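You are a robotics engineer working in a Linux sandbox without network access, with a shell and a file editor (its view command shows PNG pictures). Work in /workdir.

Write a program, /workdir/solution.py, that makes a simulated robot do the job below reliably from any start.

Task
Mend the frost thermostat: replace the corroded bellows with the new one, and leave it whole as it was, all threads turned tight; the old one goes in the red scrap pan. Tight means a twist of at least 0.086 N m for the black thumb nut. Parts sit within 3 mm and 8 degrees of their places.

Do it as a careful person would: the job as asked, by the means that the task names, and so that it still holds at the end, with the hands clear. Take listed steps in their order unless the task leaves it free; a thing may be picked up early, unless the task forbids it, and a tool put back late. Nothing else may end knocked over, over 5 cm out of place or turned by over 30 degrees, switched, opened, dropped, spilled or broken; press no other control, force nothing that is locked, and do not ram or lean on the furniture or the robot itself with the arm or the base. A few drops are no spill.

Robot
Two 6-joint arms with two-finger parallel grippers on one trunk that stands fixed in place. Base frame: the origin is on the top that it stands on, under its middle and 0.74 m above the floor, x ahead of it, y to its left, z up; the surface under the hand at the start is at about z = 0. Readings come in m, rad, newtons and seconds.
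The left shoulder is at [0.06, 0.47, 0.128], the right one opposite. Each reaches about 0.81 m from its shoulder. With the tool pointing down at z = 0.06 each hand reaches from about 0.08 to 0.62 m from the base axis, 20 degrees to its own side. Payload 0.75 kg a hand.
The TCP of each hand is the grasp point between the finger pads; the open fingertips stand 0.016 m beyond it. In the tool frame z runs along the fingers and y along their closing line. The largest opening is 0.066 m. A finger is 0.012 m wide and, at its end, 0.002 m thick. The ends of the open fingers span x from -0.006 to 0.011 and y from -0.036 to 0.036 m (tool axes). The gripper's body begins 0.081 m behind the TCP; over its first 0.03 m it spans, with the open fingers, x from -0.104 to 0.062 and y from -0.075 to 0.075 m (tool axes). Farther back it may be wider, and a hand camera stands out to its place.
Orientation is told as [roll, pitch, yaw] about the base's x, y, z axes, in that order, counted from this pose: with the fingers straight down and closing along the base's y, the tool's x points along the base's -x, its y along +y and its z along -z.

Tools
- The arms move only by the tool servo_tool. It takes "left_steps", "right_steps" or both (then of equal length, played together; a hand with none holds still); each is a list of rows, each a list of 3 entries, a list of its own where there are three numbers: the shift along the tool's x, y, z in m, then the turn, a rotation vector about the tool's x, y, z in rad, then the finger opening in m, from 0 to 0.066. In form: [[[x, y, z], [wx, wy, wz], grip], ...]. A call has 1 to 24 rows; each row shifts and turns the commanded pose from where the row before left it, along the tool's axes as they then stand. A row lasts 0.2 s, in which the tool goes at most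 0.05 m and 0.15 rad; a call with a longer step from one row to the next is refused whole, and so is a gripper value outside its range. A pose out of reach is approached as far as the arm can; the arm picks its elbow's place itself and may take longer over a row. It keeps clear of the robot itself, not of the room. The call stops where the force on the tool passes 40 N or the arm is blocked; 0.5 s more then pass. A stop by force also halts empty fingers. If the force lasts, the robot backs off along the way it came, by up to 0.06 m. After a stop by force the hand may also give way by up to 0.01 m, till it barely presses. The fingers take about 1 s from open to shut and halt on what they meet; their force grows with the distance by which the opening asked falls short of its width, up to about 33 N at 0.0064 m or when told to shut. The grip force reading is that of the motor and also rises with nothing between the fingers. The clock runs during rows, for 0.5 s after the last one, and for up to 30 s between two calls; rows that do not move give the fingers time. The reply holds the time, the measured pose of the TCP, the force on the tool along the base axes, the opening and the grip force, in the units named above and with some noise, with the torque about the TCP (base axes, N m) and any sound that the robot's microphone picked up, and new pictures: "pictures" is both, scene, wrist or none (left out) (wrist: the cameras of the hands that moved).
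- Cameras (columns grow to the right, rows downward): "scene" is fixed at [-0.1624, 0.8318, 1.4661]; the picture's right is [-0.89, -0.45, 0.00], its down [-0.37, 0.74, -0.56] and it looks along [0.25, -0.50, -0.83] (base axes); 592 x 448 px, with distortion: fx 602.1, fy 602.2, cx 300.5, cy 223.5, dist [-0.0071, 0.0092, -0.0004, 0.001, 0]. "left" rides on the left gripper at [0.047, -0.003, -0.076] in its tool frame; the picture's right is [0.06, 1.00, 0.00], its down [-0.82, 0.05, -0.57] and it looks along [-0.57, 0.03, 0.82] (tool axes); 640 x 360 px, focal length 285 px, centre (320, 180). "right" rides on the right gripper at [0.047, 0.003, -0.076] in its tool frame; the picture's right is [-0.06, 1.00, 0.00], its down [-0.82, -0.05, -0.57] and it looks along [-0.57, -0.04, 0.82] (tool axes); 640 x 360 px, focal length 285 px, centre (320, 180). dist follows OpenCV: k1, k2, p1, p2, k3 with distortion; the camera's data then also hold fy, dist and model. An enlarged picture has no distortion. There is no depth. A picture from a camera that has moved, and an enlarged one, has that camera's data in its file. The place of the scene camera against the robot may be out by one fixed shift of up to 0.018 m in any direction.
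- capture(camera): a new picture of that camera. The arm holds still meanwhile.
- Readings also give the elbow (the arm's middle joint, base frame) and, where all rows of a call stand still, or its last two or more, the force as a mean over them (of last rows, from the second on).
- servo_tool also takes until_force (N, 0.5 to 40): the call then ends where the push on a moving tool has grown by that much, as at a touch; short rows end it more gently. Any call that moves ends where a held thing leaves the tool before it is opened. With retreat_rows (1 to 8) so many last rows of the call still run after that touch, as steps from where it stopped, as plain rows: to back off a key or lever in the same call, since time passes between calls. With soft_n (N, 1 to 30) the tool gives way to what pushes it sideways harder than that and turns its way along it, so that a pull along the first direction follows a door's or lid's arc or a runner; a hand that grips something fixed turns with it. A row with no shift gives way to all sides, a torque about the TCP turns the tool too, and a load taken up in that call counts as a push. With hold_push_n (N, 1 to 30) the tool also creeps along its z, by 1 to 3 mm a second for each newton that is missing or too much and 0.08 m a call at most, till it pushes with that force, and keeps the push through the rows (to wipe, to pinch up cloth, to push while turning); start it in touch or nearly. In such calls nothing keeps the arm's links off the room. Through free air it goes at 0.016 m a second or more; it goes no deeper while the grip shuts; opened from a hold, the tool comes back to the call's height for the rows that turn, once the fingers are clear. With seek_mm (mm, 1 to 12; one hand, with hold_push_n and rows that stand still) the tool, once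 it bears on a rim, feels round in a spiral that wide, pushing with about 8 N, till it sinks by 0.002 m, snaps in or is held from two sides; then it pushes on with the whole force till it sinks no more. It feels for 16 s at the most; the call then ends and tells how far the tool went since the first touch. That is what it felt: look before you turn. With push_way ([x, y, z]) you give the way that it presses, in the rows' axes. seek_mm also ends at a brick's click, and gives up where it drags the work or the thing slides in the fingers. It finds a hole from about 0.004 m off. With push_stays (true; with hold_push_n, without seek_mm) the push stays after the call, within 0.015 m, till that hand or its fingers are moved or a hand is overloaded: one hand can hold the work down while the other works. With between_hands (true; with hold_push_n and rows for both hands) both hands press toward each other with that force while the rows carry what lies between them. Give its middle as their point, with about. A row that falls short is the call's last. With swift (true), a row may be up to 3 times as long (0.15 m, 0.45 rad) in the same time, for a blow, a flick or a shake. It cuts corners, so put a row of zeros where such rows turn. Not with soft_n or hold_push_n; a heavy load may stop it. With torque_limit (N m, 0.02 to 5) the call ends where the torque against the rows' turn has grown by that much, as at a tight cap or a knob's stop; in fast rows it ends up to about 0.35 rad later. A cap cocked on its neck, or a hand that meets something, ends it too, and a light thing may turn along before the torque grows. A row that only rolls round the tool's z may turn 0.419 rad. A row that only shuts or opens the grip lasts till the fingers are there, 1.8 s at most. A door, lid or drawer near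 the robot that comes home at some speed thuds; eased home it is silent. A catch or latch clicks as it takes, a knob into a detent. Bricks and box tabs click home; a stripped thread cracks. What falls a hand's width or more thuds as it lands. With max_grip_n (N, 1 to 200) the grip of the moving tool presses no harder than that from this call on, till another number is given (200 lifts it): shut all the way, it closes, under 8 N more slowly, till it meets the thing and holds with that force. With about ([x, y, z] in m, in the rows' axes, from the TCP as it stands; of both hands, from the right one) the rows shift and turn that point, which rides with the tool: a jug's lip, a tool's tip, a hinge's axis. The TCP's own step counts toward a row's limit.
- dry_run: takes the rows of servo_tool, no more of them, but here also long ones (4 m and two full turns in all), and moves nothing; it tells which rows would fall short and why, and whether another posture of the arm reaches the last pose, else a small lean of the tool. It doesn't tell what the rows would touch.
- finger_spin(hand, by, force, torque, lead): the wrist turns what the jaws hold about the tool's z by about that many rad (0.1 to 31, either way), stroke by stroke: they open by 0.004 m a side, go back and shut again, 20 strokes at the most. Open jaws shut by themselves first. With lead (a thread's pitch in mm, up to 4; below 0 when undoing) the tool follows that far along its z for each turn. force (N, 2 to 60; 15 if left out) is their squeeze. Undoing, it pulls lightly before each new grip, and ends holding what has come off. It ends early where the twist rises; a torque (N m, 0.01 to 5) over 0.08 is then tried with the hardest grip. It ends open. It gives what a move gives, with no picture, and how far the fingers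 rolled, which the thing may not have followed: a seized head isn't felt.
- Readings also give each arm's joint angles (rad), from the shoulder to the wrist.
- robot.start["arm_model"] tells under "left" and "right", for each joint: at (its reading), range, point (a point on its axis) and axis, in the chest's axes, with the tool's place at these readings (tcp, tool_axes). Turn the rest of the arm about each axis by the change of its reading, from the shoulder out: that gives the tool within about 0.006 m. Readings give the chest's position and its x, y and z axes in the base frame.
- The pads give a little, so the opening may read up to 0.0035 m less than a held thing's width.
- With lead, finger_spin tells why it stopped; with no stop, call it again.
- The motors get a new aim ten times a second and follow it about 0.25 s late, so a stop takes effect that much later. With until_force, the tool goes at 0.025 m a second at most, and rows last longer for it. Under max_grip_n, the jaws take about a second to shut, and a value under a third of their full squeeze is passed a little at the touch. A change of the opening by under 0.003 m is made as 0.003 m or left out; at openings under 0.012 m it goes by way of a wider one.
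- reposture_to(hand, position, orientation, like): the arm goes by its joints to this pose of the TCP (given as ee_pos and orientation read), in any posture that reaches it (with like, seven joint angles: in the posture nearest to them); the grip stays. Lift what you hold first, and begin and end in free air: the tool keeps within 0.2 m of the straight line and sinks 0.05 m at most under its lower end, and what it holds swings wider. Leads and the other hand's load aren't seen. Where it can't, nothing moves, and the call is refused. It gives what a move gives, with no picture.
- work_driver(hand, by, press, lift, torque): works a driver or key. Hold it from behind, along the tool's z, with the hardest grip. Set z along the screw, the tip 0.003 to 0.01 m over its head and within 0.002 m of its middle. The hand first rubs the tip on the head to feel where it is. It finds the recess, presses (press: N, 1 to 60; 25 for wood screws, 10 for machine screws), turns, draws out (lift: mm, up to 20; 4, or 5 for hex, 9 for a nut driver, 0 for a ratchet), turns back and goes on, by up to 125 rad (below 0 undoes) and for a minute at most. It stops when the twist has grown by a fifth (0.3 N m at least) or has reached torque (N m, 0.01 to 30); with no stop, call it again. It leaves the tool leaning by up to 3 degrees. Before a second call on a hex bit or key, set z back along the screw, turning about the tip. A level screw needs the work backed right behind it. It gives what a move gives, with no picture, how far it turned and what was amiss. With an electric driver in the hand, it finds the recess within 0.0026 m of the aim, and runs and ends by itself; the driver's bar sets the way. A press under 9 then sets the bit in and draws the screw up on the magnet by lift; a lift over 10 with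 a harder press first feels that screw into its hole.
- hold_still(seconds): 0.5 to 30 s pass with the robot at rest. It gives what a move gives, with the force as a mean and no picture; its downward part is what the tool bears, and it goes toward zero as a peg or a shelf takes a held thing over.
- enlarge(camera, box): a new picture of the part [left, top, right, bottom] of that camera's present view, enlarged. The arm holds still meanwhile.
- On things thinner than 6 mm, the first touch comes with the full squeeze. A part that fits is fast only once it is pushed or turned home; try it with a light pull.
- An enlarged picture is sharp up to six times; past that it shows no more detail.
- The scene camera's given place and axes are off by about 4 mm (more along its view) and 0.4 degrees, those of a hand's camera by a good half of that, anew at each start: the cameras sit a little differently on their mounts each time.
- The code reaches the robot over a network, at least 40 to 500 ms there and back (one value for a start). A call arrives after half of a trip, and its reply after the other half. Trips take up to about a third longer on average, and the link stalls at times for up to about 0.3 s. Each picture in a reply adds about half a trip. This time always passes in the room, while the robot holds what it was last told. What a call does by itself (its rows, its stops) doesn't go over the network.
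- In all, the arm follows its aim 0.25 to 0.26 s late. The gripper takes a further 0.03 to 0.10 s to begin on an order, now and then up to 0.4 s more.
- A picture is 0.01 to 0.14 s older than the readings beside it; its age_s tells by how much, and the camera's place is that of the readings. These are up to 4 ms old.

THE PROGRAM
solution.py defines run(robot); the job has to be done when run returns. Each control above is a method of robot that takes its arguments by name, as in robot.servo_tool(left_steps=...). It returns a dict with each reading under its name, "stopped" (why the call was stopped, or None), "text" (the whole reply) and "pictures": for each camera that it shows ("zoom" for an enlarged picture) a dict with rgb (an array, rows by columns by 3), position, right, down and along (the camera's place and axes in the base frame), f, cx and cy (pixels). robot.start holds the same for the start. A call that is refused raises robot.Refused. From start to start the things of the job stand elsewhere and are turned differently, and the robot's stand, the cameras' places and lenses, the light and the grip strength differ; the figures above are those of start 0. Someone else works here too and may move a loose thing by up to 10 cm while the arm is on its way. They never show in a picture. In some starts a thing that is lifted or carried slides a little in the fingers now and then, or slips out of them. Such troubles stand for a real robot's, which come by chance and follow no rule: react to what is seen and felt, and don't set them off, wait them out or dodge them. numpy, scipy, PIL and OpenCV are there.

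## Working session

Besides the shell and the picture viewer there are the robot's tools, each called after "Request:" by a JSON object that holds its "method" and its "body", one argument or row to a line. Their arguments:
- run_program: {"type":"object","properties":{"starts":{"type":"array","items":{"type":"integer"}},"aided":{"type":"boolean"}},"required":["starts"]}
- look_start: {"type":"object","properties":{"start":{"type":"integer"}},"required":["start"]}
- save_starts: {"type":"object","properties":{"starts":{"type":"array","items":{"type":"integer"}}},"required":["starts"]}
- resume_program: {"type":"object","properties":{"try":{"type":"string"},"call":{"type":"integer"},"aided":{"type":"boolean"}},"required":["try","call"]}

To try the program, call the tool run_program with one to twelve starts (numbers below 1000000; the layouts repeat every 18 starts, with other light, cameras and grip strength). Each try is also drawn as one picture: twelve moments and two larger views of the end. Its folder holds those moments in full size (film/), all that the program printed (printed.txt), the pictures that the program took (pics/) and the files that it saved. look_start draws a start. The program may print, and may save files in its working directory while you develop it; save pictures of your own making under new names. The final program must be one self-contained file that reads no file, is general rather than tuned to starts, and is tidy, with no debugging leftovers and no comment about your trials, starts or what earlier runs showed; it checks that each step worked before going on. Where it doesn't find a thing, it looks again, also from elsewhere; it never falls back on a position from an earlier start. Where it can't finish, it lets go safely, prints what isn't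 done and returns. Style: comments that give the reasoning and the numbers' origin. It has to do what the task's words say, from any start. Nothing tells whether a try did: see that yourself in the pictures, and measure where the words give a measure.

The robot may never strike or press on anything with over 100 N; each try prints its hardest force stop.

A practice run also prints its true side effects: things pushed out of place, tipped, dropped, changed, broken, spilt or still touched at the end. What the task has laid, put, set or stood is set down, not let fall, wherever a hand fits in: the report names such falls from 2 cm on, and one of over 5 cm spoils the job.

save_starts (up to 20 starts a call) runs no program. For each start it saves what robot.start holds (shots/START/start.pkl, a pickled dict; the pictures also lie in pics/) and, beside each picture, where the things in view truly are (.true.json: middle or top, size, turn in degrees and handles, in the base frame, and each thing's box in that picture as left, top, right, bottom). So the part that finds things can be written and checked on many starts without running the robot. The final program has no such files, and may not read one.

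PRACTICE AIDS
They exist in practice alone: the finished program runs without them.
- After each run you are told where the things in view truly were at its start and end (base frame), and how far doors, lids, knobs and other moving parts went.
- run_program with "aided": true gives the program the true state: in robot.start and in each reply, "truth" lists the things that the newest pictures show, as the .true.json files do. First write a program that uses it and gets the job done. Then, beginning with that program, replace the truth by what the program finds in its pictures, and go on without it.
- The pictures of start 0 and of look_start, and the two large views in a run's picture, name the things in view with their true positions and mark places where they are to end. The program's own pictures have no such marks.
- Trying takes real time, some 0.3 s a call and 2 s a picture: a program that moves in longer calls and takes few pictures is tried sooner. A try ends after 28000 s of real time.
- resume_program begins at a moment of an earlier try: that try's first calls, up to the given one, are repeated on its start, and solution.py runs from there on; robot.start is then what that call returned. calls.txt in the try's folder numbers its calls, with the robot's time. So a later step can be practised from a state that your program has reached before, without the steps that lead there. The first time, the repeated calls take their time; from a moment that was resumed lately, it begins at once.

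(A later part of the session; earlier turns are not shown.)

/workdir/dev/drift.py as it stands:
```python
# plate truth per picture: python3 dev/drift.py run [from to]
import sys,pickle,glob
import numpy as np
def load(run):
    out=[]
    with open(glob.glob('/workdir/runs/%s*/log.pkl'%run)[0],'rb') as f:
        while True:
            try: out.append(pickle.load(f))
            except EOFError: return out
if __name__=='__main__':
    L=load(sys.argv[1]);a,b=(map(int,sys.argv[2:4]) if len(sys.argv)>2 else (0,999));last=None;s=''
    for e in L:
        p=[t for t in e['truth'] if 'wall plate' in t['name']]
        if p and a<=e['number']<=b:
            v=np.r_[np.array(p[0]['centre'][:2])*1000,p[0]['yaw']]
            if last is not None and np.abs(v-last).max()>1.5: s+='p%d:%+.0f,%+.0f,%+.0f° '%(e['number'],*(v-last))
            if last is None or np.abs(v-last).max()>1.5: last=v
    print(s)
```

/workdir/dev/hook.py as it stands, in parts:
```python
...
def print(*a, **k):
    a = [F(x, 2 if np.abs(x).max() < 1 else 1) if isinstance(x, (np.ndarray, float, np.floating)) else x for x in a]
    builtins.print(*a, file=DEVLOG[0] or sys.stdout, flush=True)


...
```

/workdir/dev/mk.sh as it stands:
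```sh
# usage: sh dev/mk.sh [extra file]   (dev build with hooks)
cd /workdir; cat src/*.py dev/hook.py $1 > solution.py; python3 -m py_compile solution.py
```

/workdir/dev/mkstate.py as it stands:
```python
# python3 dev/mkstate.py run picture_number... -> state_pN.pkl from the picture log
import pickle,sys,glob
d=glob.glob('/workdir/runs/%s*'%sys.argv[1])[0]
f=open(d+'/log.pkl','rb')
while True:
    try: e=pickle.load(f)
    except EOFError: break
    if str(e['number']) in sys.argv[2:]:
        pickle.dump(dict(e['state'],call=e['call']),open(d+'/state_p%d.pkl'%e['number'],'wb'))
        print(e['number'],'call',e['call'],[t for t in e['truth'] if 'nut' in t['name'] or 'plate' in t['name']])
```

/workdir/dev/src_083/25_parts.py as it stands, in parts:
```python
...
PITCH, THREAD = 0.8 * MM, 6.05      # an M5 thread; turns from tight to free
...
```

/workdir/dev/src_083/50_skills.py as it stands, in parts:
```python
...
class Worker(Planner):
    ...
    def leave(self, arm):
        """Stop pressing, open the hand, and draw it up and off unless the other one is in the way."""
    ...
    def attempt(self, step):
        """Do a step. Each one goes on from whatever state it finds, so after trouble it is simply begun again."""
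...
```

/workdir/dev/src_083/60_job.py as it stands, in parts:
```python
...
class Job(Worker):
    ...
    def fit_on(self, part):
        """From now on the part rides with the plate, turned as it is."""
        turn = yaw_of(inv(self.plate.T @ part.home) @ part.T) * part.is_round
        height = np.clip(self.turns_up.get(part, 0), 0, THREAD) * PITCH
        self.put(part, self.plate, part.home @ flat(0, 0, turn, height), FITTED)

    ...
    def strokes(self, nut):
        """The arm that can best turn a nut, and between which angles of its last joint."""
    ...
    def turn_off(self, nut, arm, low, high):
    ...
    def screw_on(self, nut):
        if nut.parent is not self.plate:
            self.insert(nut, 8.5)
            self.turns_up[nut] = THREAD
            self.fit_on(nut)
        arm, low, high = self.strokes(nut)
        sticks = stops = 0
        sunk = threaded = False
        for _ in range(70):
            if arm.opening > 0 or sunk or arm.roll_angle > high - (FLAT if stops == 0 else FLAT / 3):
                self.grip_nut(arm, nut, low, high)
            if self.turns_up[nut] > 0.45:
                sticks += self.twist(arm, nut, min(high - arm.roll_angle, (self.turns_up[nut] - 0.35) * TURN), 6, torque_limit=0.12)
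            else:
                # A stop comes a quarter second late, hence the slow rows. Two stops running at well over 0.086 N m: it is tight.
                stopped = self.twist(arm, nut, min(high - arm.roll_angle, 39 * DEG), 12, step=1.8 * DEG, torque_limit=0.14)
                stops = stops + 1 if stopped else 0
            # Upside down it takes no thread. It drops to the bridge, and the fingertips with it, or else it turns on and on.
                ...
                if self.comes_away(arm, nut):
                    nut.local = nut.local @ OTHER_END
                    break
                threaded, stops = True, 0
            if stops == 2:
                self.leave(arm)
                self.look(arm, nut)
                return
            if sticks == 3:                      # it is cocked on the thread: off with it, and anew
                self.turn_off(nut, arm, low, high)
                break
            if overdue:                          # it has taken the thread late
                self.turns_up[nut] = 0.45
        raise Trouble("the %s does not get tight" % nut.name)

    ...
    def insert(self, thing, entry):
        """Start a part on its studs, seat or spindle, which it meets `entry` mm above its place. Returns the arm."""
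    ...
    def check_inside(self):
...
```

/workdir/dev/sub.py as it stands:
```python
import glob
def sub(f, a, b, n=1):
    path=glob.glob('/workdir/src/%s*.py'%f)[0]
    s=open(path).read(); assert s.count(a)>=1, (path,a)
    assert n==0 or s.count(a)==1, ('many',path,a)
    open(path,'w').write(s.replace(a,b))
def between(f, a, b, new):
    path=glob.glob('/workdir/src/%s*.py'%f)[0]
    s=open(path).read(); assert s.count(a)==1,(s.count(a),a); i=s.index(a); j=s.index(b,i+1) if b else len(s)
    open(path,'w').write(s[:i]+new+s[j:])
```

View /tmp/m1.jpg

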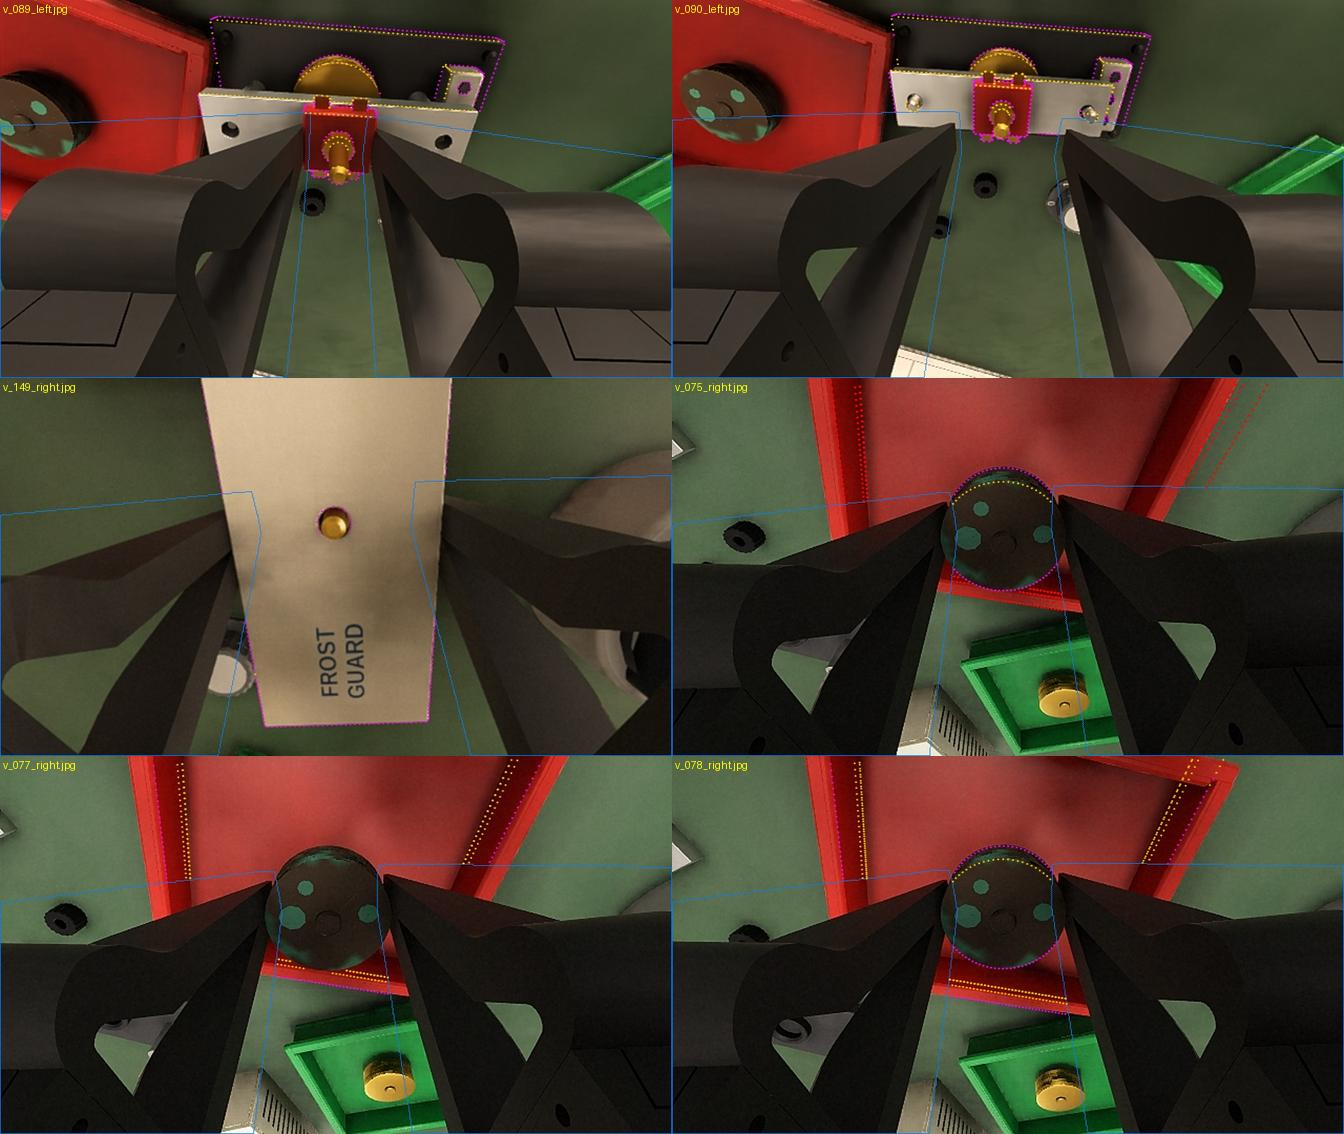

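```bash
cd /workdir && python3 - <<'E'
import sys
sys.path.insert(0,'/workdir/dev')
from drift import load
for n in range(720,738):
    try: L=load('083_start%d'%n)
    except Exception as e: continue
    print(n,[(t['name'][-8:],t.get('size'),t['centre'],t['yaw']) for t in L[0]['truth'] if 'centre' in t and ('pan' in t['name'] or 'tray' in t['name'] or 'wall' in t['name'])])
E
grep -n "pan" runs/083_start727/dev.txt | head -20 | cut -c1-200; grep -h " pan " runs/083_start7*/dev.txt | grep -v rank | cut -c1-100
```

```text
720 [('ll plate', [0.124, 0.056, 0.049], [0.13, 0.006, 0.025], -73.0), ('res tray', [0.13, 0.11, 0.024], [0.194, 0.198, 0.012], -117.0), ('crap pan', [0.14, 0.12, 0.03], [0.18, -0.158, 0.015], 83.0)]
721 [('ll plate', [0.124, 0.056, 0.049], [0.259, -0.13, 0.025], -57.0), ('crap pan', [0.14, 0.12, 0.03], [0.29, -0.32, 0.015], -90.0), ('res tray', [0.13, 0.11, 0.024], [0.159, 0.094, 0.012], -69.0)]
722 [('ll plate', [0.124, 0.056, 0.049], [0.369, 0.053, 0.025], -54.0), ('res tray', [0.13, 0.11, 0.024], [0.159, 0.23, 0.012], -121.0), ('crap pan', [0.14, 0.12, 0.03], [0.29, -0.22, 0.015], -90.0)]
723 [('ll plate', [0.124, 0.056, 0.049], [0.317, 0.005, 0.025], -64.0), ('crap pan', [0.14, 0.12, 0.03], [0.29, -0.32, 0.015], -90.0), ('res tray', [0.13, 0.11, 0.024], [0.353, 0.205, 0.012], -57.0)]
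725 [('ll plate', [0.124, 0.056, 0.049], [0.334, -0.006, 0.025], -96.0), ('crap pan', [0.14, 0.12, 0.03], [0.29, -0.27, 0.015], -90.0), ('res tray', [0.13, 0.11, 0.024], [0.274, 0.172, 0.012], -91.0)]
727 [('ll plate', [0.124, 0.056, 0.049], [0.341, -0.087, 0.025], -46.0), ('crap pan', [0.14, 0.12, 0.03], [0.17, -0.135, 0.015], 146.0), ('res tray', [0.13, 0.11, 0.024], [0.198, 0.044, 0.012], -96.0)]
728 [('ll plate', [0.124, 0.056, 0.049], [0.387, -0.002, 0.025], -109.0), ('crap pan', [0.14, 0.12, 0.03], [0.29, -0.27, 0.015], -90.0), ('res tray', [0.13, 0.11, 0.024], [0.203, 0.208, 0.012], -76.0)]
730 [('ll plate', [0.124, 0.056, 0.049], [0.093, 0.049, 0.025], -87.0), ('crap pan', [0.14, 0.12, 0.03], [0.04, -0.27, 0.015], -90.0), ('res tray', [0.13, 0.11, 0.024], [-0.006, 0.287, 0.012], -57.0)]
731 [('ll plate', [0.124, 0.056, 0.049], [0.303, -0.076, 0.025], -116.0), ('crap pan', [0.14, 0.12, 0.03], [0.29, -0.37, 0.015], -90.0), ('res tray', [0.13, 0.11, 0.024], [0.255, 0.163, 0.012], -92.0)]
733 [('ll plate', [0.124, 0.056, 0.049], [0.26, -0.099, 0.025], -76.0), ('crap pan', [0.14, 0.12, 0.03], [0.24, -0.32, 0.015], -90.0), ('res tray', [0.13, 0.11, 0.024], [0.159, 0.18, 0.012], -76.0)]
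735 [('ll plate', [0.124, 0.056, 0.049], [0.244, -0.035, 0.025], -137.0), ('crap pan', [0.14, 0.12, 0.03], [0.29, -0.32, 0.015], -90.0), ('res tray', [0.13, 0.11, 0.024], [0.19, 0.2, 0.012], -105.0)]
737 [('ll plate', [0.124, 0.056, 0.049], [0.137, -0.023, 0.025], 168.0), ('res tray', [0.13, 0.11, 0.024], [0.02, -0.232, 0.012], 104.0), ('crap pan', [0.14, 0.12, 0.03], [0.06, 0.17, 0.015], 90.0)]
15:     rank scrap pan 1.12 0.88 b0.17 t0 168,-139,0 | 1.12 0.88 b0.17 t0 168,-139,0 | 0.95 0.76 b0.14 t0 176,-142,-0 60
16:     rank scrap pan 1.12 0.88 b0.17 t0 166,-137,0 | 1.12 0.88 b0.17 t0 166,-137,0 | 0.97 0.79 b0.14 t0 178,-139,-0 8
17:  p3 c6 r pan 0.88 n=243 d=-1.5,-0.3,0.0 0.1 e -5,-2,-0 -180
18:  p1 c6 s pan 0.84 n=130 d=-0.6,-0.5,0.3 0.2 e -5,-2,0 180
19:  p2 c6 l pan 0.81 n=139 d=-0.8,-0.1,1.3 0.4 e -4,-1,0 180
20:  p3 c6 r pan 0.89 n=245 d=0.1,0.2,-0.0 0.2 e -3,-1,0 180
185:STEP 7 put the old bellows in the pan real 1420
190:  p75 c342 r pan FAIL 0.52 n=248 d=0.0,-0.0,0.0 0.0 e 1,1,0 180
191:  p75 c342 r pan FAIL 0.52 n=248 d=0.0,-0.0,0.0 0.0 e 1,1,0 180
192:   TROUBLE the scrap pan is not where it was
193:     rank scrap pan 1.05 0.93 b0.08 t0 165,-143,0 | 1.05 0.93 b0.08 t0 165,-143,0 | 0.62 0.47 b0.10 t0 164,-131,0 17
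194:     rank scrap pan 1.05 0.93 b0.08 t0 164,-144,0 | 1.05 0.93 b0.08 t0 164,-144,0 | 1.03 0.93 b0.07 t0 170,-134,-0 8
195:     rank scrap pan 1.97 0.93 b0.08 t0 164,-144,0 | 1.96 0.93 b0.08 t0 164,-144,0 | 1.92 0.93 b0.07 t0 171,-134,-0 4
196:  p77 c345 r pan 0.93 n=265 d=-0.2,-0.1,0.3 0.1 e -6,-9,0 89
198:  p78 c347 r pan 0.89 n=311 d=0.3,0.0,0.2 0.1 e -6,-10,0 89
  p1 c7 s pan 0.94 n=333 d=0.8,-0.7,1.4 0.1 e -4,-4,0 180
  p1 c7 s pan 0.94 n=334 d=0.2,-0.3,0.7 0.0 e -5,-4,0 180
  p2 c7 l pan 0.78 n=141 d=0.9,0.3,1.1 0.3 e -4,-3,0 180
  p3 c7 r pan 0.89 n=253 d=4.8,1.4,4.7 0.4 e -1,-5,0 -180
STEP 7 put the old bellows in the pan real 1325
  p76 c364 r pan FAIL 0.16 n=298 d=0.0,-0.0,-0.0 0.0 e -9,-1,0 179
  p76 c364 r pan 0.98 n=300 d=0.2,2.8,-0.1 1.1 e -6,-1,0 -180
  p1 c6 s pan 0.89 n=277 d=-0.3,0.0,-1.4 0.1 e -2,1,-0 180
  p1 c6 s pan 0.91 n=273 d=-0.6,-0.4,-0.9 0.1 e -2,1,-0 180
  p2 c6 l pan 0.79 n=105 d=-0.3,0.1,-0.1 0.1 e -2,0,-0 180
  p3 c6 r pan 0.82 n=169 d=0.4,-0.3,-0.4 0.0 e -1,0,-0 180
STEP 7 put the old bellows in the pan real 1225
  p76 c343 r pan 0.93 n=475 d=-1.0,-0.4,0.0 0.3 e -3,-2,-0 179
STEP 7 put the old bellows in the pan real 4834
  p1 c7 s pan 0.88 n=240 d=-2.1,-1.2,-5.5 0.3 e -2,-3,-0 180
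  p1 c7 s pan 0.88 n=235 d=-1.9,-0.9,-2.5 0.1 e -1,-5,-0 180
  p2 c7 l pan 0.83 n=137 d=-0.8,0.9,0.3 0.2 e -0,-5,-0 180
  p3 c7 r pan 0.84 n=298 d=6.6,-3.9,-4.3 0.5 e 2,-1,-0 -180
STEP 7 put the old bellows in the pan real 1320
  p77 c365 r pan 0.84 n=344 d=-0.3,-0.2,-0.3 0.1 e 0,-2,-0 180
  p1 c7 s pan 0.89 n=191 d=0.1,0.0,-0.5 0.0 e -4,-4,-0 0
  p1 c7 s pan 0.89 n=191 d=0.2,0.1,-0.3 0.0 e -4,-4,-0 0
  p2 c7 l pan 0.83 n=119 d=0.8,0.1,0.5 0.1 e -3,-4,0 0
  p3 c7 r pan 0.85 n=144 d=-4.9,1.3,0.2 0.4 e -3,2,0 0
STEP 7 put the old bellows in the pan real 1325
  p75 c361 r pan 0.96 n=412 d=0.7,0.4,-0.1 0.4 e -0,1,0 -0
  p1 c6 s pan 0.90 n=240 d=0.0,-0.5,-0.5 0.1 e -2,2,-0 -1
  p1 c6 s pan 0.90 n=240 d=-0.6,-0.6,0.7 0.2 e -3,3,0 -1
  p2 c6 l pan 0.83 n=128 d=0.7,2.2,-1.1 0.5 e -3,0,-0 -0
  p3 c6 r pan 0.88 n=206 d=0.1,0.6,0.1 0.2 e -3,0,-0 -0
STEP 7 put the old bellows in the pan real 1239
  p74 c348 r pan 0.94 n=417 d=0.5,2.1,-0.1 0.4 e -1,-0,-0 0
  p3 c6 r pan 0.88 n=243 d=-1.5,-0.3,0.0 0.1 e -5,-2,-0 -180
  p1 c6 s pan 0.84 n=130 d=-0.6,-0.5,0.3 0.2 e -5,-2,0 180
  p2 c6 l pan 0.81 n=139 d=-0.8,-0.1,1.3 0.4 e -4,-1,0 180
  p3 c6 r pan 0.89 n=245 d=0.1,0.2,-0.0 0.2 e -3,-1,0 180
STEP 7 put the old bellows in the pan real 1420
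  p75 c342 r pan FAIL 0.52 n=248 d=0.0,-0.0,0.0 0.0 e 1,1,0 180
  p75 c342 r pan FAIL 0.52 n=248 d=0.0,-0.0,0.0 0.0 e 1,1,0 180
   TROUBLE the scrap pan is not where it was
  p77 c345 r pan 0.93 n=265 d=-0.2,-0.1,0.3 0.1 e -6,-9,0 89
  p78 c347 r pan 0.89 n=311 d=0.3,0.0,0.2 0.1 e -6,-10,0 89
  p1 c7 s pan 0.79 n=205 d=-0.1,-4.3,4.7 0.2 e -8,-2,0 -1
  p1 c7 s pan 0.76 n=205 d=-0.4,-0.4,1.7 0.1 e -8,-2,0 -0
  p3 c7 r pan 0.81 n=226 d=2.6,-0.2,0.9 0.2 e -9,-4,0 -0
STEP 7 put the old bellows in the pan real 1404
  p85 c394 r pan 0.94 n=394 d=3.1,10.4,0.0 0.5 e -5,-2,-0 0
  p1 c7 s pan 0.90 n=240 d=-1.5,-3.1,4.3 0.3 e -9,1,0 -0
  p1 c7 s pan 0.90 n=240 d=-0.8,-0.7,1.0 0.1 e -9,2,0 -0
  p3 c7 r pan 0.82 n=122 d=-6.2,6.4,4.7 1.8 e -3,-0,0 0
STEP 7 put the old bellows in the pan real 1441
  p86 c392 r pan 0.98 n=327 d=-0.5,-0.0,0.1 0.3 e -2,-1,0 1
  p1 c5 s pan 0.89 n=153 d=2.1,-2.4,6.3 0.1 e -11,-5,0 0
  p1 c5 s pan 0.89 n=153 d=0.1,-0.8,1.4 0.0 e -11,-4,0 0
  p3 c5 r pan 0.74 n=81 d=0.7,5.8,0.5 0.7 e -7,-6,0 0
STEP 7 put the old bellows in the pan real 1375
  p82 c365 r pan 0.75 n=384 d=1.6,1.4,-0.2 0.2 e 5,-1,-0 -0
  p2 c5 l pan 0.86 n=128 d=2.6,-0.1,0.6 0.1 e 6,-2,0 180
  p2 c5 l pan 0.86 n=128 d=0.6,0.1,0.4 0.1 e 6,-2,0 180
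  p3 c5 r pan 0.84 n=132 d=3.1,2.0,1.1 0.1 e 4,3,0 180
STEP 7 put the old bellows in the pan real 1333
  p75 c343 r pan 0.94 n=453 d=-1.3,-1.3,0.0 0.1 e 4,0,0 180
  p1 c6 s pan 0.90 n=286 d=-3.7,-2.2,-0.8 0.1 e -6,-6,0 -180
  p1 c6 s pan 0.90 n=286 d=-0.2,-0.2,-0.2 0.0 e -6,-6,0 -180
  p2 c6 l pan 0.83 n=119 d=-0.8,-0.5,-1.0 0.1 e -6,-8,0 -180
  p3 c6 r pan 0.85 n=169 d=-2.0,1.7,0.0 0.1 e -7,-10,-0 -179
STEP 7 put the old bellows in the pan real 1273
  p72 c322 r pan 0.82 n=404 d=2.7,-3.8,-0.1 0.6 e -6,-1,-0 180
  p1 c7 s pan 0.93 n=346 d=0.1,0.3,-0.1 0.1 e -4,-0,0 -180
  p1 c7 s pan 0.93 n=346 d=0.0,-0.0,-0.0 0.1 e -4,-0,0 -180
  p2 c7 l pan 0.76 n=173 d=-0.6,-0.6,1.4 0.3 e -2,-0,0 -180
STEP 7 put the old bellows in the pan real 1340
  p84 c382 l pan 0.98 n=306 d=-0.7,-0.0,-0.2 0.2 e -5,-0,-0 -180
```

```bash
cd /workdir && python3 - <<'E'
import sys
sys.path.insert(0,'/workdir/dev')
from sub import *
sub('60','''            self.turns_up[nut] = THREAD
            self.fit_on(nut)
        arm, low, high = self.strokes(nut)
        sticks = stops = 0
''','''            self.turns_up[nut] = THREAD
            self.fit_on(nut)
        elif self.tries:
            self.check_inside()
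        arm, low, high = self.strokes(nut)
        sticks = stops = 0
''')
sub('60','''            if sticks == 3:                      # it is cocked on the thread: off with it, and anew
                self.turn_off(nut, arm, low, high)
''','''            if sticks == 3:                      # unless the bridge is cocked, the nut is: off with it, and anew
                self.leave(arm)
                self.check_inside()
                self.turn_off(nut, *self.strokes(nut))
''')
E
python3 dev/mkstate.py 083_start721 100 110 114 116 117; cat dev/s5.py; cat dev/kall.sh; cat dev/kin_extra.py | head -40; grep -n "slide\|shut cover\|shut thermo" runs/083_start720/dev.txt | head
```

```text
100 call 432 [{'name': 'thermostat wall plate', 'centre': [0.25, -0.129, 0.025], 'size': [0.124, 0.056, 0.049], 'yaw': -57.0, 'tilt': 0, 'foot_top_z': [0.0, 0.049]}, {'name': 'black thumb nut', 'centre': [0.234, -0.104, 0.05], 'size': [0.016, 0.016, 0.01], 'yaw': 109.0, 'tilt': 0, 'foot_top_z': [0.045, 0.055]}]
110 call 488 [{'name': 'thermostat wall plate', 'centre': [0.249, -0.128, 0.025], 'size': [0.124, 0.056, 0.049], 'yaw': -58.0, 'tilt': 0, 'foot_top_z': [0.0, 0.049]}, {'name': 'black thumb nut', 'centre': [0.233, -0.103, 0.047], 'size': [0.016, 0.016, 0.01], 'yaw': -27.0, 'tilt': 0, 'foot_top_z': [0.042, 0.052]}]
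114 call 499 [{'name': 'thermostat wall plate', 'centre': [0.23, -0.133, 0.025], 'size': [0.124, 0.056, 0.049], 'yaw': -95.0, 'tilt': 0, 'foot_top_z': [0.0, 0.049]}, {'name': 'black thumb nut', 'centre': [0.232, -0.103, 0.046], 'size': [0.016, 0.016, 0.01], 'yaw': 47.0, 'tilt': 0, 'foot_top_z': [0.041, 0.051]}]
116 call 510 [{'name': 'thermostat wall plate', 'centre': [0.231, -0.133, 0.025], 'size': [0.124, 0.056, 0.049], 'yaw': -90.0, 'tilt': 0, 'foot_top_z': [0.0, 0.049]}, {'name': 'black thumb nut', 'centre': [0.231, -0.103, 0.046], 'size': [0.016, 0.016, 0.01], 'yaw': 34.0, 'tilt': 0, 'foot_top_z': [0.041, 0.051]}]
117 call 514 [{'name': 'thermostat wall plate', 'centre': [0.23, -0.132, 0.025], 'size': [0.124, 0.056, 0.049], 'yaw': -90.0, 'tilt': 0, 'foot_top_z': [0.0, 0.049]}, {'name': 'black thumb nut', 'centre': [0.23, -0.102, 0.046], 'size': [0.016, 0.016, 0.01], 'yaw': 34.0, 'tilt': 0, 'foot_top_z': [0.041, 0.051]}, {'name': 'black thumb nut', 'centre': [0.337, -0.136, 0.005], 'size': [0.016, 0.016, 0.01], 'yaw': -76.0, 'tilt': 0, 'foot_top_z': [0.0, 0.01]}]
RESUME, FIRST, LAST = None, 0, 5
def extra(job):
    nut = job.nuts[0]
    _set = Job.set_down
    def set_down(self, arm, goal, floor=0.0):
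        thing = self.load(arm); _set(self, arm, goal, floor)
        t = true_of(self, thing)
        print("   SET", tilt_of(goal) / DEG, "->", t and (t["centre"], t["tilt"]), "est", tilt_of(thing.T) / DEG)
    Job.set_down = set_down
    goals = lambda: job.turns(nut, job.plate.T @ nut.home)
    def by_post(tilt):
        grip = Grip(14.2, 1.5, 25, 200, tilts=(tilt,))
        if nut.parent not in job.arms:
            arm, G = job.choose_hold(nut, grip)
            if arm is None: return print("NO HOLD", tilt)
            job.reach_round(arm, nut, G, grip); job.shut_on(arm, nut, grip); job.take(arm, nut); job.rise(arm, 15)
        arm = nut.parent
        spots = [flat(r * np.cos(a), r * np.sin(a)) for r in (0.069, 0.075, 0.085) for a in np.arange(-120, 121, 15) * DEG]
        for spot in spots:
            if job.room_at(nut, spot) > 4 * MM and not any(job.can_take(a, nut.grip, spot) for a in job.arms):
                cost, goal = job.best_goal(arm, grip, inv(nut.local), job.turns(nut, spot, 15))
                if cost < np.inf:
                    print("BY POST", tilt, spot[:2, 3] / MM); return job.set_down(arm, goal)
        print("PLAIN", tilt); job.park(arm, nut.T[:2, 3])
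    for tilt in (34, -22, 46):
        job.attempt(lambda: by_post(tilt))
        job.attempt(lambda: job.fetch(nut, goals()))
        job.attempt(lambda: job.lay_aside(nut))
    for i in range(4):
        nut.local = nut.local @ OTHER_END
        job.attempt(lambda: job.fetch(nut, goals()))
        job.attempt(lambda: job.lay_aside(nut))
        t = true_of(job, nut); print("FLIP", i, t["tilt"])
        if t["tilt"] > 150: break
    mark(job, "flipped")
    job.attempt(lambda: job.screw_on(nut))
    t = true_of(job, nut); print("FLIP end", t)
    builtins.print("flips", i + 1, "end", t["centre"], t["tilt"])
cd /workdir; export OMP_NUM_THREADS=1; (python3 dev/kin.py 0 1 2 3 4 5 6 7 8 > /tmp/k0.txt 2>&1 &  python3 dev/kin.py 9 10 11 12 13 14 15 16 17 > /tmp/k1.txt 2>&1; wait); cat /tmp/k0.txt /tmp/k1.txt | sed "s/ | /|/g" | cut -c1-${W:-420}
if os.environ.get('DBG'):
    def route(self,arm,goal):
        try: return _route(self,arm,goal)
        except Trouble:
            names=['table','other']+[t.name for t in self.things]
            print(arm.T[:3,3],arm.T[:3,2],arm.other.T[:3,3],arm.other.T[:3,2],arm.kin.forward(goal)[:3,3],arm.q,goal)
            for tag,q in (('here',arm.q),('goal',goal)):
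                for mm in (0,10,20,40,70,100):
                    print(tag,mm,{n:round(x*1000) for n,x in zip(names,self.gaps(arm,[arm.angles_for(raised(arm.kin.forward(q),mm),q)],arm.width,True)) if x<.013})
            raise
    _route=Job.route;Job.route=route
45:   shut cover 0.0551
64:   shut cover 0.0551
388:   shut cover 0.0551
436:   shut cover 0.0551
```

```bash
cd /workdir && cat > dev/r3.py <<'E'
RESUME, FIRST, LAST = ("083_start721", "p110"), 11, 11
def extra(job):
    steps, setbacks = job.steps()[11:], 0
    while steps:
        try:
            print("STEP", steps[0][0], job.robot.n); job.attempt(steps[0][1]); steps.pop(0)
        except Trouble:
            if setbacks == 2 or job.new.parent is not job.plate or job.cover.parent is job.plate: raise
            job.attempt(job.stand_down)
            steps, setbacks = job.steps()[4:], setbacks + 1
    job.attempt(job.stand_down)
    builtins.print("mended; setbacks", setbacks, "calls", job.robot.n)
E
sh dev/mk.sh dev/r3.py
```

```text
(no output)
```

Request:
{"method": "resume_program", "body": {
  "try": "083_start721",
  "call": 488,
  "aided": true
}}

```text
start 721: the program ran to its end; ended at 1991 s after 568 calls; force stops 0; side effects: none; picture: runs/084_start721/film.png
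truly, at the start (base frame, m): thermostat wall plate middle [0.259, -0.13, 0.025], turned -57.0 degrees; new bellows middle [0.159, 0.094, 0.015], turned -69.0 degrees; vented cover middle [0.259, -0.13, 0.034], turned -57.0 degrees; temperature knob middle [0.263, -0.136, 0.067], turned -57.0 degrees; red scrap pan top [0.29, -0.32, 0.004], turned -90.0 degrees; spares tray middle [0.159, 0.094, 0.012], turned -69.0 degrees; scrap pan middle [0.29, -0.32, 0.015], turned -90.0 degrees; leaflet middle [0.656, 0.024, 0.133], turned -97.0 degrees
truly, at the end (base frame, m): thermostat wall plate middle [0.258, -0.127, 0.025], turned -57.0 degrees; new bellows middle [0.263, -0.134, 0.022], turned 22.0 degrees; switch bridge middle [0.263, -0.135, 0.05], turned -58.0 degrees; black thumb nut middle [0.242, -0.102, 0.046], turned -107.0 degrees; black thumb nut middle [0.283, -0.166, 0.046], turned -60.0 degrees; vented cover middle [0.258, -0.127, 0.034], turned -57.0 degrees; temperature knob middle [0.263, -0.134, 0.067], turned -55.0 degrees; corroded bellows middle [0.287, -0.315, 0.015], turned -89.0 degrees; red scrap pan top [0.29, -0.32, 0.004], turned -90.0 degrees; scrap pan middle [0.29, -0.32, 0.015], turned -90.0 degrees; spares tray middle [0.159, 0.094, 0.012], turned -69.0 degrees
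mended; setbacks 1 calls 1056
```

```bash
cd /workdir && grep -n "STEP\|TROUBLE\|placed\|END" runs/084_start721/dev.txt | cut -c1-160; diff -r dev/src_083 src
```

```text
2:STEP screw on one nut 489
27:   placed new bellows False 0.15 -0.55,-0.16,0.02 0.3,-0.4,89.9
29:   placed bridge True 0.70 0.05,0.38,-0.14 0.06,-0.98,0.07
32:   placed new bellows False 0.18 -0.03,0.05,-0.06 -0.0,0.0,89.9
35:   placed new bellows False 0.28 0.01,0.01,0.01 0.0,0.0,89.9
39:   placed new bellows False 0.22 -0.01,-0.00,-0.01 -0.0,-0.0,89.9
42:   placed new bellows False 0.15 0.02,-0.01,0.03 0.0,0.0,89.9
46:   placed new bellows False 0.16 0.01,-0.00,-0.00 0.0,0.0,89.9
47:   TROUBLE the new bellows is not to be seen in its place
50:   placed new bellows False 0.16 -0.01,-0.01,-0.01 -0.0,-0.0,89.9
52:   placed bridge True 0.79 0.61,0.53,0.12 -0.10,-0.88,0.36
55:   placed new bellows False 0.09 0.00,-0.01,0.01 0.0,-0.0,89.9
58:   placed new bellows False 0.16 -0.01,0.02,0.02 -0.0,0.0,89.9
61:   placed new bellows False 0.17 -0.01,-0.01,-0.01 0.0,-0.0,89.9
64:   placed new bellows False 0.18 -0.03,-0.01,-0.01 -0.0,-0.0,89.9
67:   placed new bellows False 0.19 -0.01,0.03,0.01 -0.0,0.0,89.9
68:   TROUBLE the new bellows is not to be seen in its place
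69:STEP undo one nut 556
115:STEP undo the other nut 661
116:STEP take off the bridge 661
123:STEP put the old bellows in the pan 674
124:STEP clear the plate 674
130:   TROUBLE the thermostat is not where it was
141:   TROUBLE the new bellows is not where it was
153:STEP seat the new bellows 711
173:   placed new bellows True 0.91 0.03,0.53,0.88 0.9,0.0,120.0
174:STEP put the bridge back 735
191:   placed bridge True 0.86 0.04,0.54,-0.68 0.25,0.05,-0.22
192:STEP screw on one nut 758
250:STEP screw on the other nut 865
308:STEP check the inside 982
312:   placed new bellows True 0.56 0.09,0.23,0.25 0.5,-1.1,120.0
314:   placed bridge True 0.83 0.05,-0.13,-0.27 0.51,0.52,-0.33
315:STEP put the cover back 985
319:   TROUBLE the cover is not where it was
340:STEP put the knob back 1016
365:STEP leave the thermostat where it stood 1044
370:END calls 1056 pictures 138 real 1310
diff -r dev/src_083/60_job.py src/60_job.py
391a392,393
>         elif self.tries:
>             self.check_inside()
415,416c417,420
<             if sticks == 3:                      # it is cocked on the thread: off with it, and anew
<                 self.turn_off(nut, arm, low, high)
---
>             if sticks == 3:                      # unless the bridge is cocked, the nut is: off with it, and anew
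>                 self.leave(arm)
>                 self.check_inside()
>                 self.turn_off(nut, *self.strokes(nut))
```

```bash
cd /workdir && cp -r src dev/src_085 && sh dev/clean.sh && cp solution.py dev/solution_085.py; cat src/00_geometry.py src/45_dial.py; grep -n -i "start [0-9]\|run [0-9]\|trial\|tried\|debug\|DEV\|open(" solution.py
```

```text
2178:        print("The thermostat is mended.")
2180:        print("Stopped because %s. Not done: %s." % (trouble, "; ".join(what for what, _ in steps)))
2184:        print("The hands are not clear, because %s." % trouble)
  2184  15564 120195 solution.py
"""Mends the frost thermostat.

Off come the knob, the cover, two thumb nuts and the switch bridge. The corroded bellows goes into the
scrap pan, and all is put together again round the new one.

The arms are soft and their readings are some degrees off, so the program works by sight. It fits models of
the parts to the pictures and keeps all poses, also those of the hands and cameras, in one Kalman filter.
Each step is checked; after trouble it finds out what lies where, and takes the step up again.
"""
import re
from collections import namedtuple
from contextlib import suppress
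from copy import copy
from functools import cached_property
from itertools import product

import cv2
import numpy as np
from scipy.linalg import block_diag
from scipy.ndimage import minimum_filter, white_tophat
from scipy.spatial.distance import cdist
from scipy.spatial.transform import Rotation

MM = 0.001
DEG = np.pi / 180
CUBE = np.array([(x, y, z) for x in (-1, 1) for y in (-1, 1) for z in (-1, 1)])


# ---------------------------------------------------------------- poses (4 x 4, metres)

def pose(R=None, p=(0, 0, 0)):
    T = np.eye(4)
    if R is not None:
        T[:3, :3] = R
    T[:3, 3] = p
    return T


def inv(T):
    return pose(T[:3, :3].T, -T[:3, :3].T @ T[:3, 3])


def rot(v):
    return cv2.Rodrigues(np.asarray(v, float))[0]


def rotvec(R):
    return Rotation.from_matrix(R).as_rotvec()


def apply(T, points):
    return np.asarray(points) @ T[:3, :3].T + T[:3, 3]


def flat(x, y, yaw=0.0, z=0.0):
    """The pose of something that stands upright."""
    return pose(rot([0, 0, yaw]), (x, y, z))


def shift(x=0.0, y=0.0, z=0.0):
    """A shift given in millimetres."""
    return pose(None, (x * MM, y * MM, z * MM))


def raised(T, mm):
    return shift(z=mm) @ T


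def yaw_of(T):
    return np.arctan2(T[1, 0], T[0, 0])


def tilt_of(T):
    return np.arccos(np.clip(T[2, 2], -1, 1))


def wrap(angle, period=2 * np.pi):
    return (angle + period / 2) % period - period / 2


def gap(A, B):
    """The shift and the turn (base axes) that lead from pose A to pose B."""
    return np.r_[B[:3, 3] - A[:3, 3], rotvec(B[:3, :3] @ A[:3, :3].T)]


def moved(T, step):
    return pose(rot(step[3:]) @ T[:3, :3], T[:3, 3] + step[:3])


def adjoint(T):
    """Takes a small shift and turn along the axes of T to the axes that T is given in."""
    R = T[:3, :3]
    return np.block([[R, np.cross(np.eye(3), T[:3, 3]) @ R], [0 * R, R]])


def norm(v):
    return float(np.linalg.norm(v))


class Trouble(Exception):
    """A step has not worked."""


class Hidden(Trouble):
    """A part is out of sight or out of reach where it has fallen."""


# ---------------------------------------------------------------- the knob's setting

class Dial:
    """The figures on the knob's skirt, unrolled to a row for each radius and a column for each degree.

    The knob fits on any way round and turns a little in each grip; the figures tell how far it has turned.
    """

    SKIRT = np.array([[(radius * np.cos(turn), radius * np.sin(turn), 2.2) for turn in np.arange(360) * DEG]
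                      for radius in np.linspace(16.5, 21, 10)]) * MM

    def __init__(self):
        self.total, self.weight = np.zeros((2, *self.SKIRT.shape[:2]))

    def unroll(self, picture, knob, things):
        """How much lighter than its surroundings each point of the skirt is, and how many pixels a mm shows there."""
        C = inv(picture.camera.T)
        seen = apply(C @ knob.T, self.SKIRT)
        at = picture.pixels(seen)
        depth = cast([(thing.solids, C @ thing.T) for thing in things], picture.rays(at.reshape(-1, 2)))[0].reshape(at.shape[:2])
        visible = minimum_filter(picture.shows(at) & (depth > seen[..., 2] - 1 * MM) & (seen[..., 2] > 0), (3, 9), mode=("nearest", "wrap"))
        light = cv2.remap(picture.tone[..., 0], np.float32(at), None, cv2.INTER_LINEAR)
        return white_tophat(light, (1, 29), mode="wrap"), visible * picture.f * MM / np.linalg.norm(seen, axis=-1)

    def learn(self, *view):
        marks, sharpness = self.unroll(*view)
        self.total, self.weight = self.total + marks * sharpness ** 3, self.weight + sharpness ** 3

    def read(self, reach, *view):
        """By what angle the knob is turned from how it was thought to be, up to `reach` degrees; 0 if the picture does not tell."""
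        marks, sharpness = self.unroll(*view)
        known, turns, fits = self.total / (self.weight + 1e-9), np.arange(-reach, reach), []
        for turn in turns:
            both = (sharpness > 1) & (np.roll(self.weight, turn, 1) > 0)
            a, b = marks[both], np.roll(known, turn, 1)[both]
            fits.append(np.corrcoef(a, b)[0, 1] * len(a) / (len(a) + 100) if len(a) > 300 else 0)       # few points can agree by chance
        print("   dial", turns[np.argmax(fits)], "%.2f" % max(fits), "%.2f" % max(f for f, t in zip(fits, turns) if abs(wrap(t - turns[np.argmax(fits)], 360)) > 15), int((sharpness > 1).sum()))  # DEV
        return turns[np.argmax(fits)] * DEG if max(fits) > 0.45 else 0.0
761:    """Standard deviations (mm, mm, degrees, degrees) as a covariance of the six errors of a pose."""
2140:        # With no snap heard it is looked at and pressed once more, and then tried with a light pull.
```

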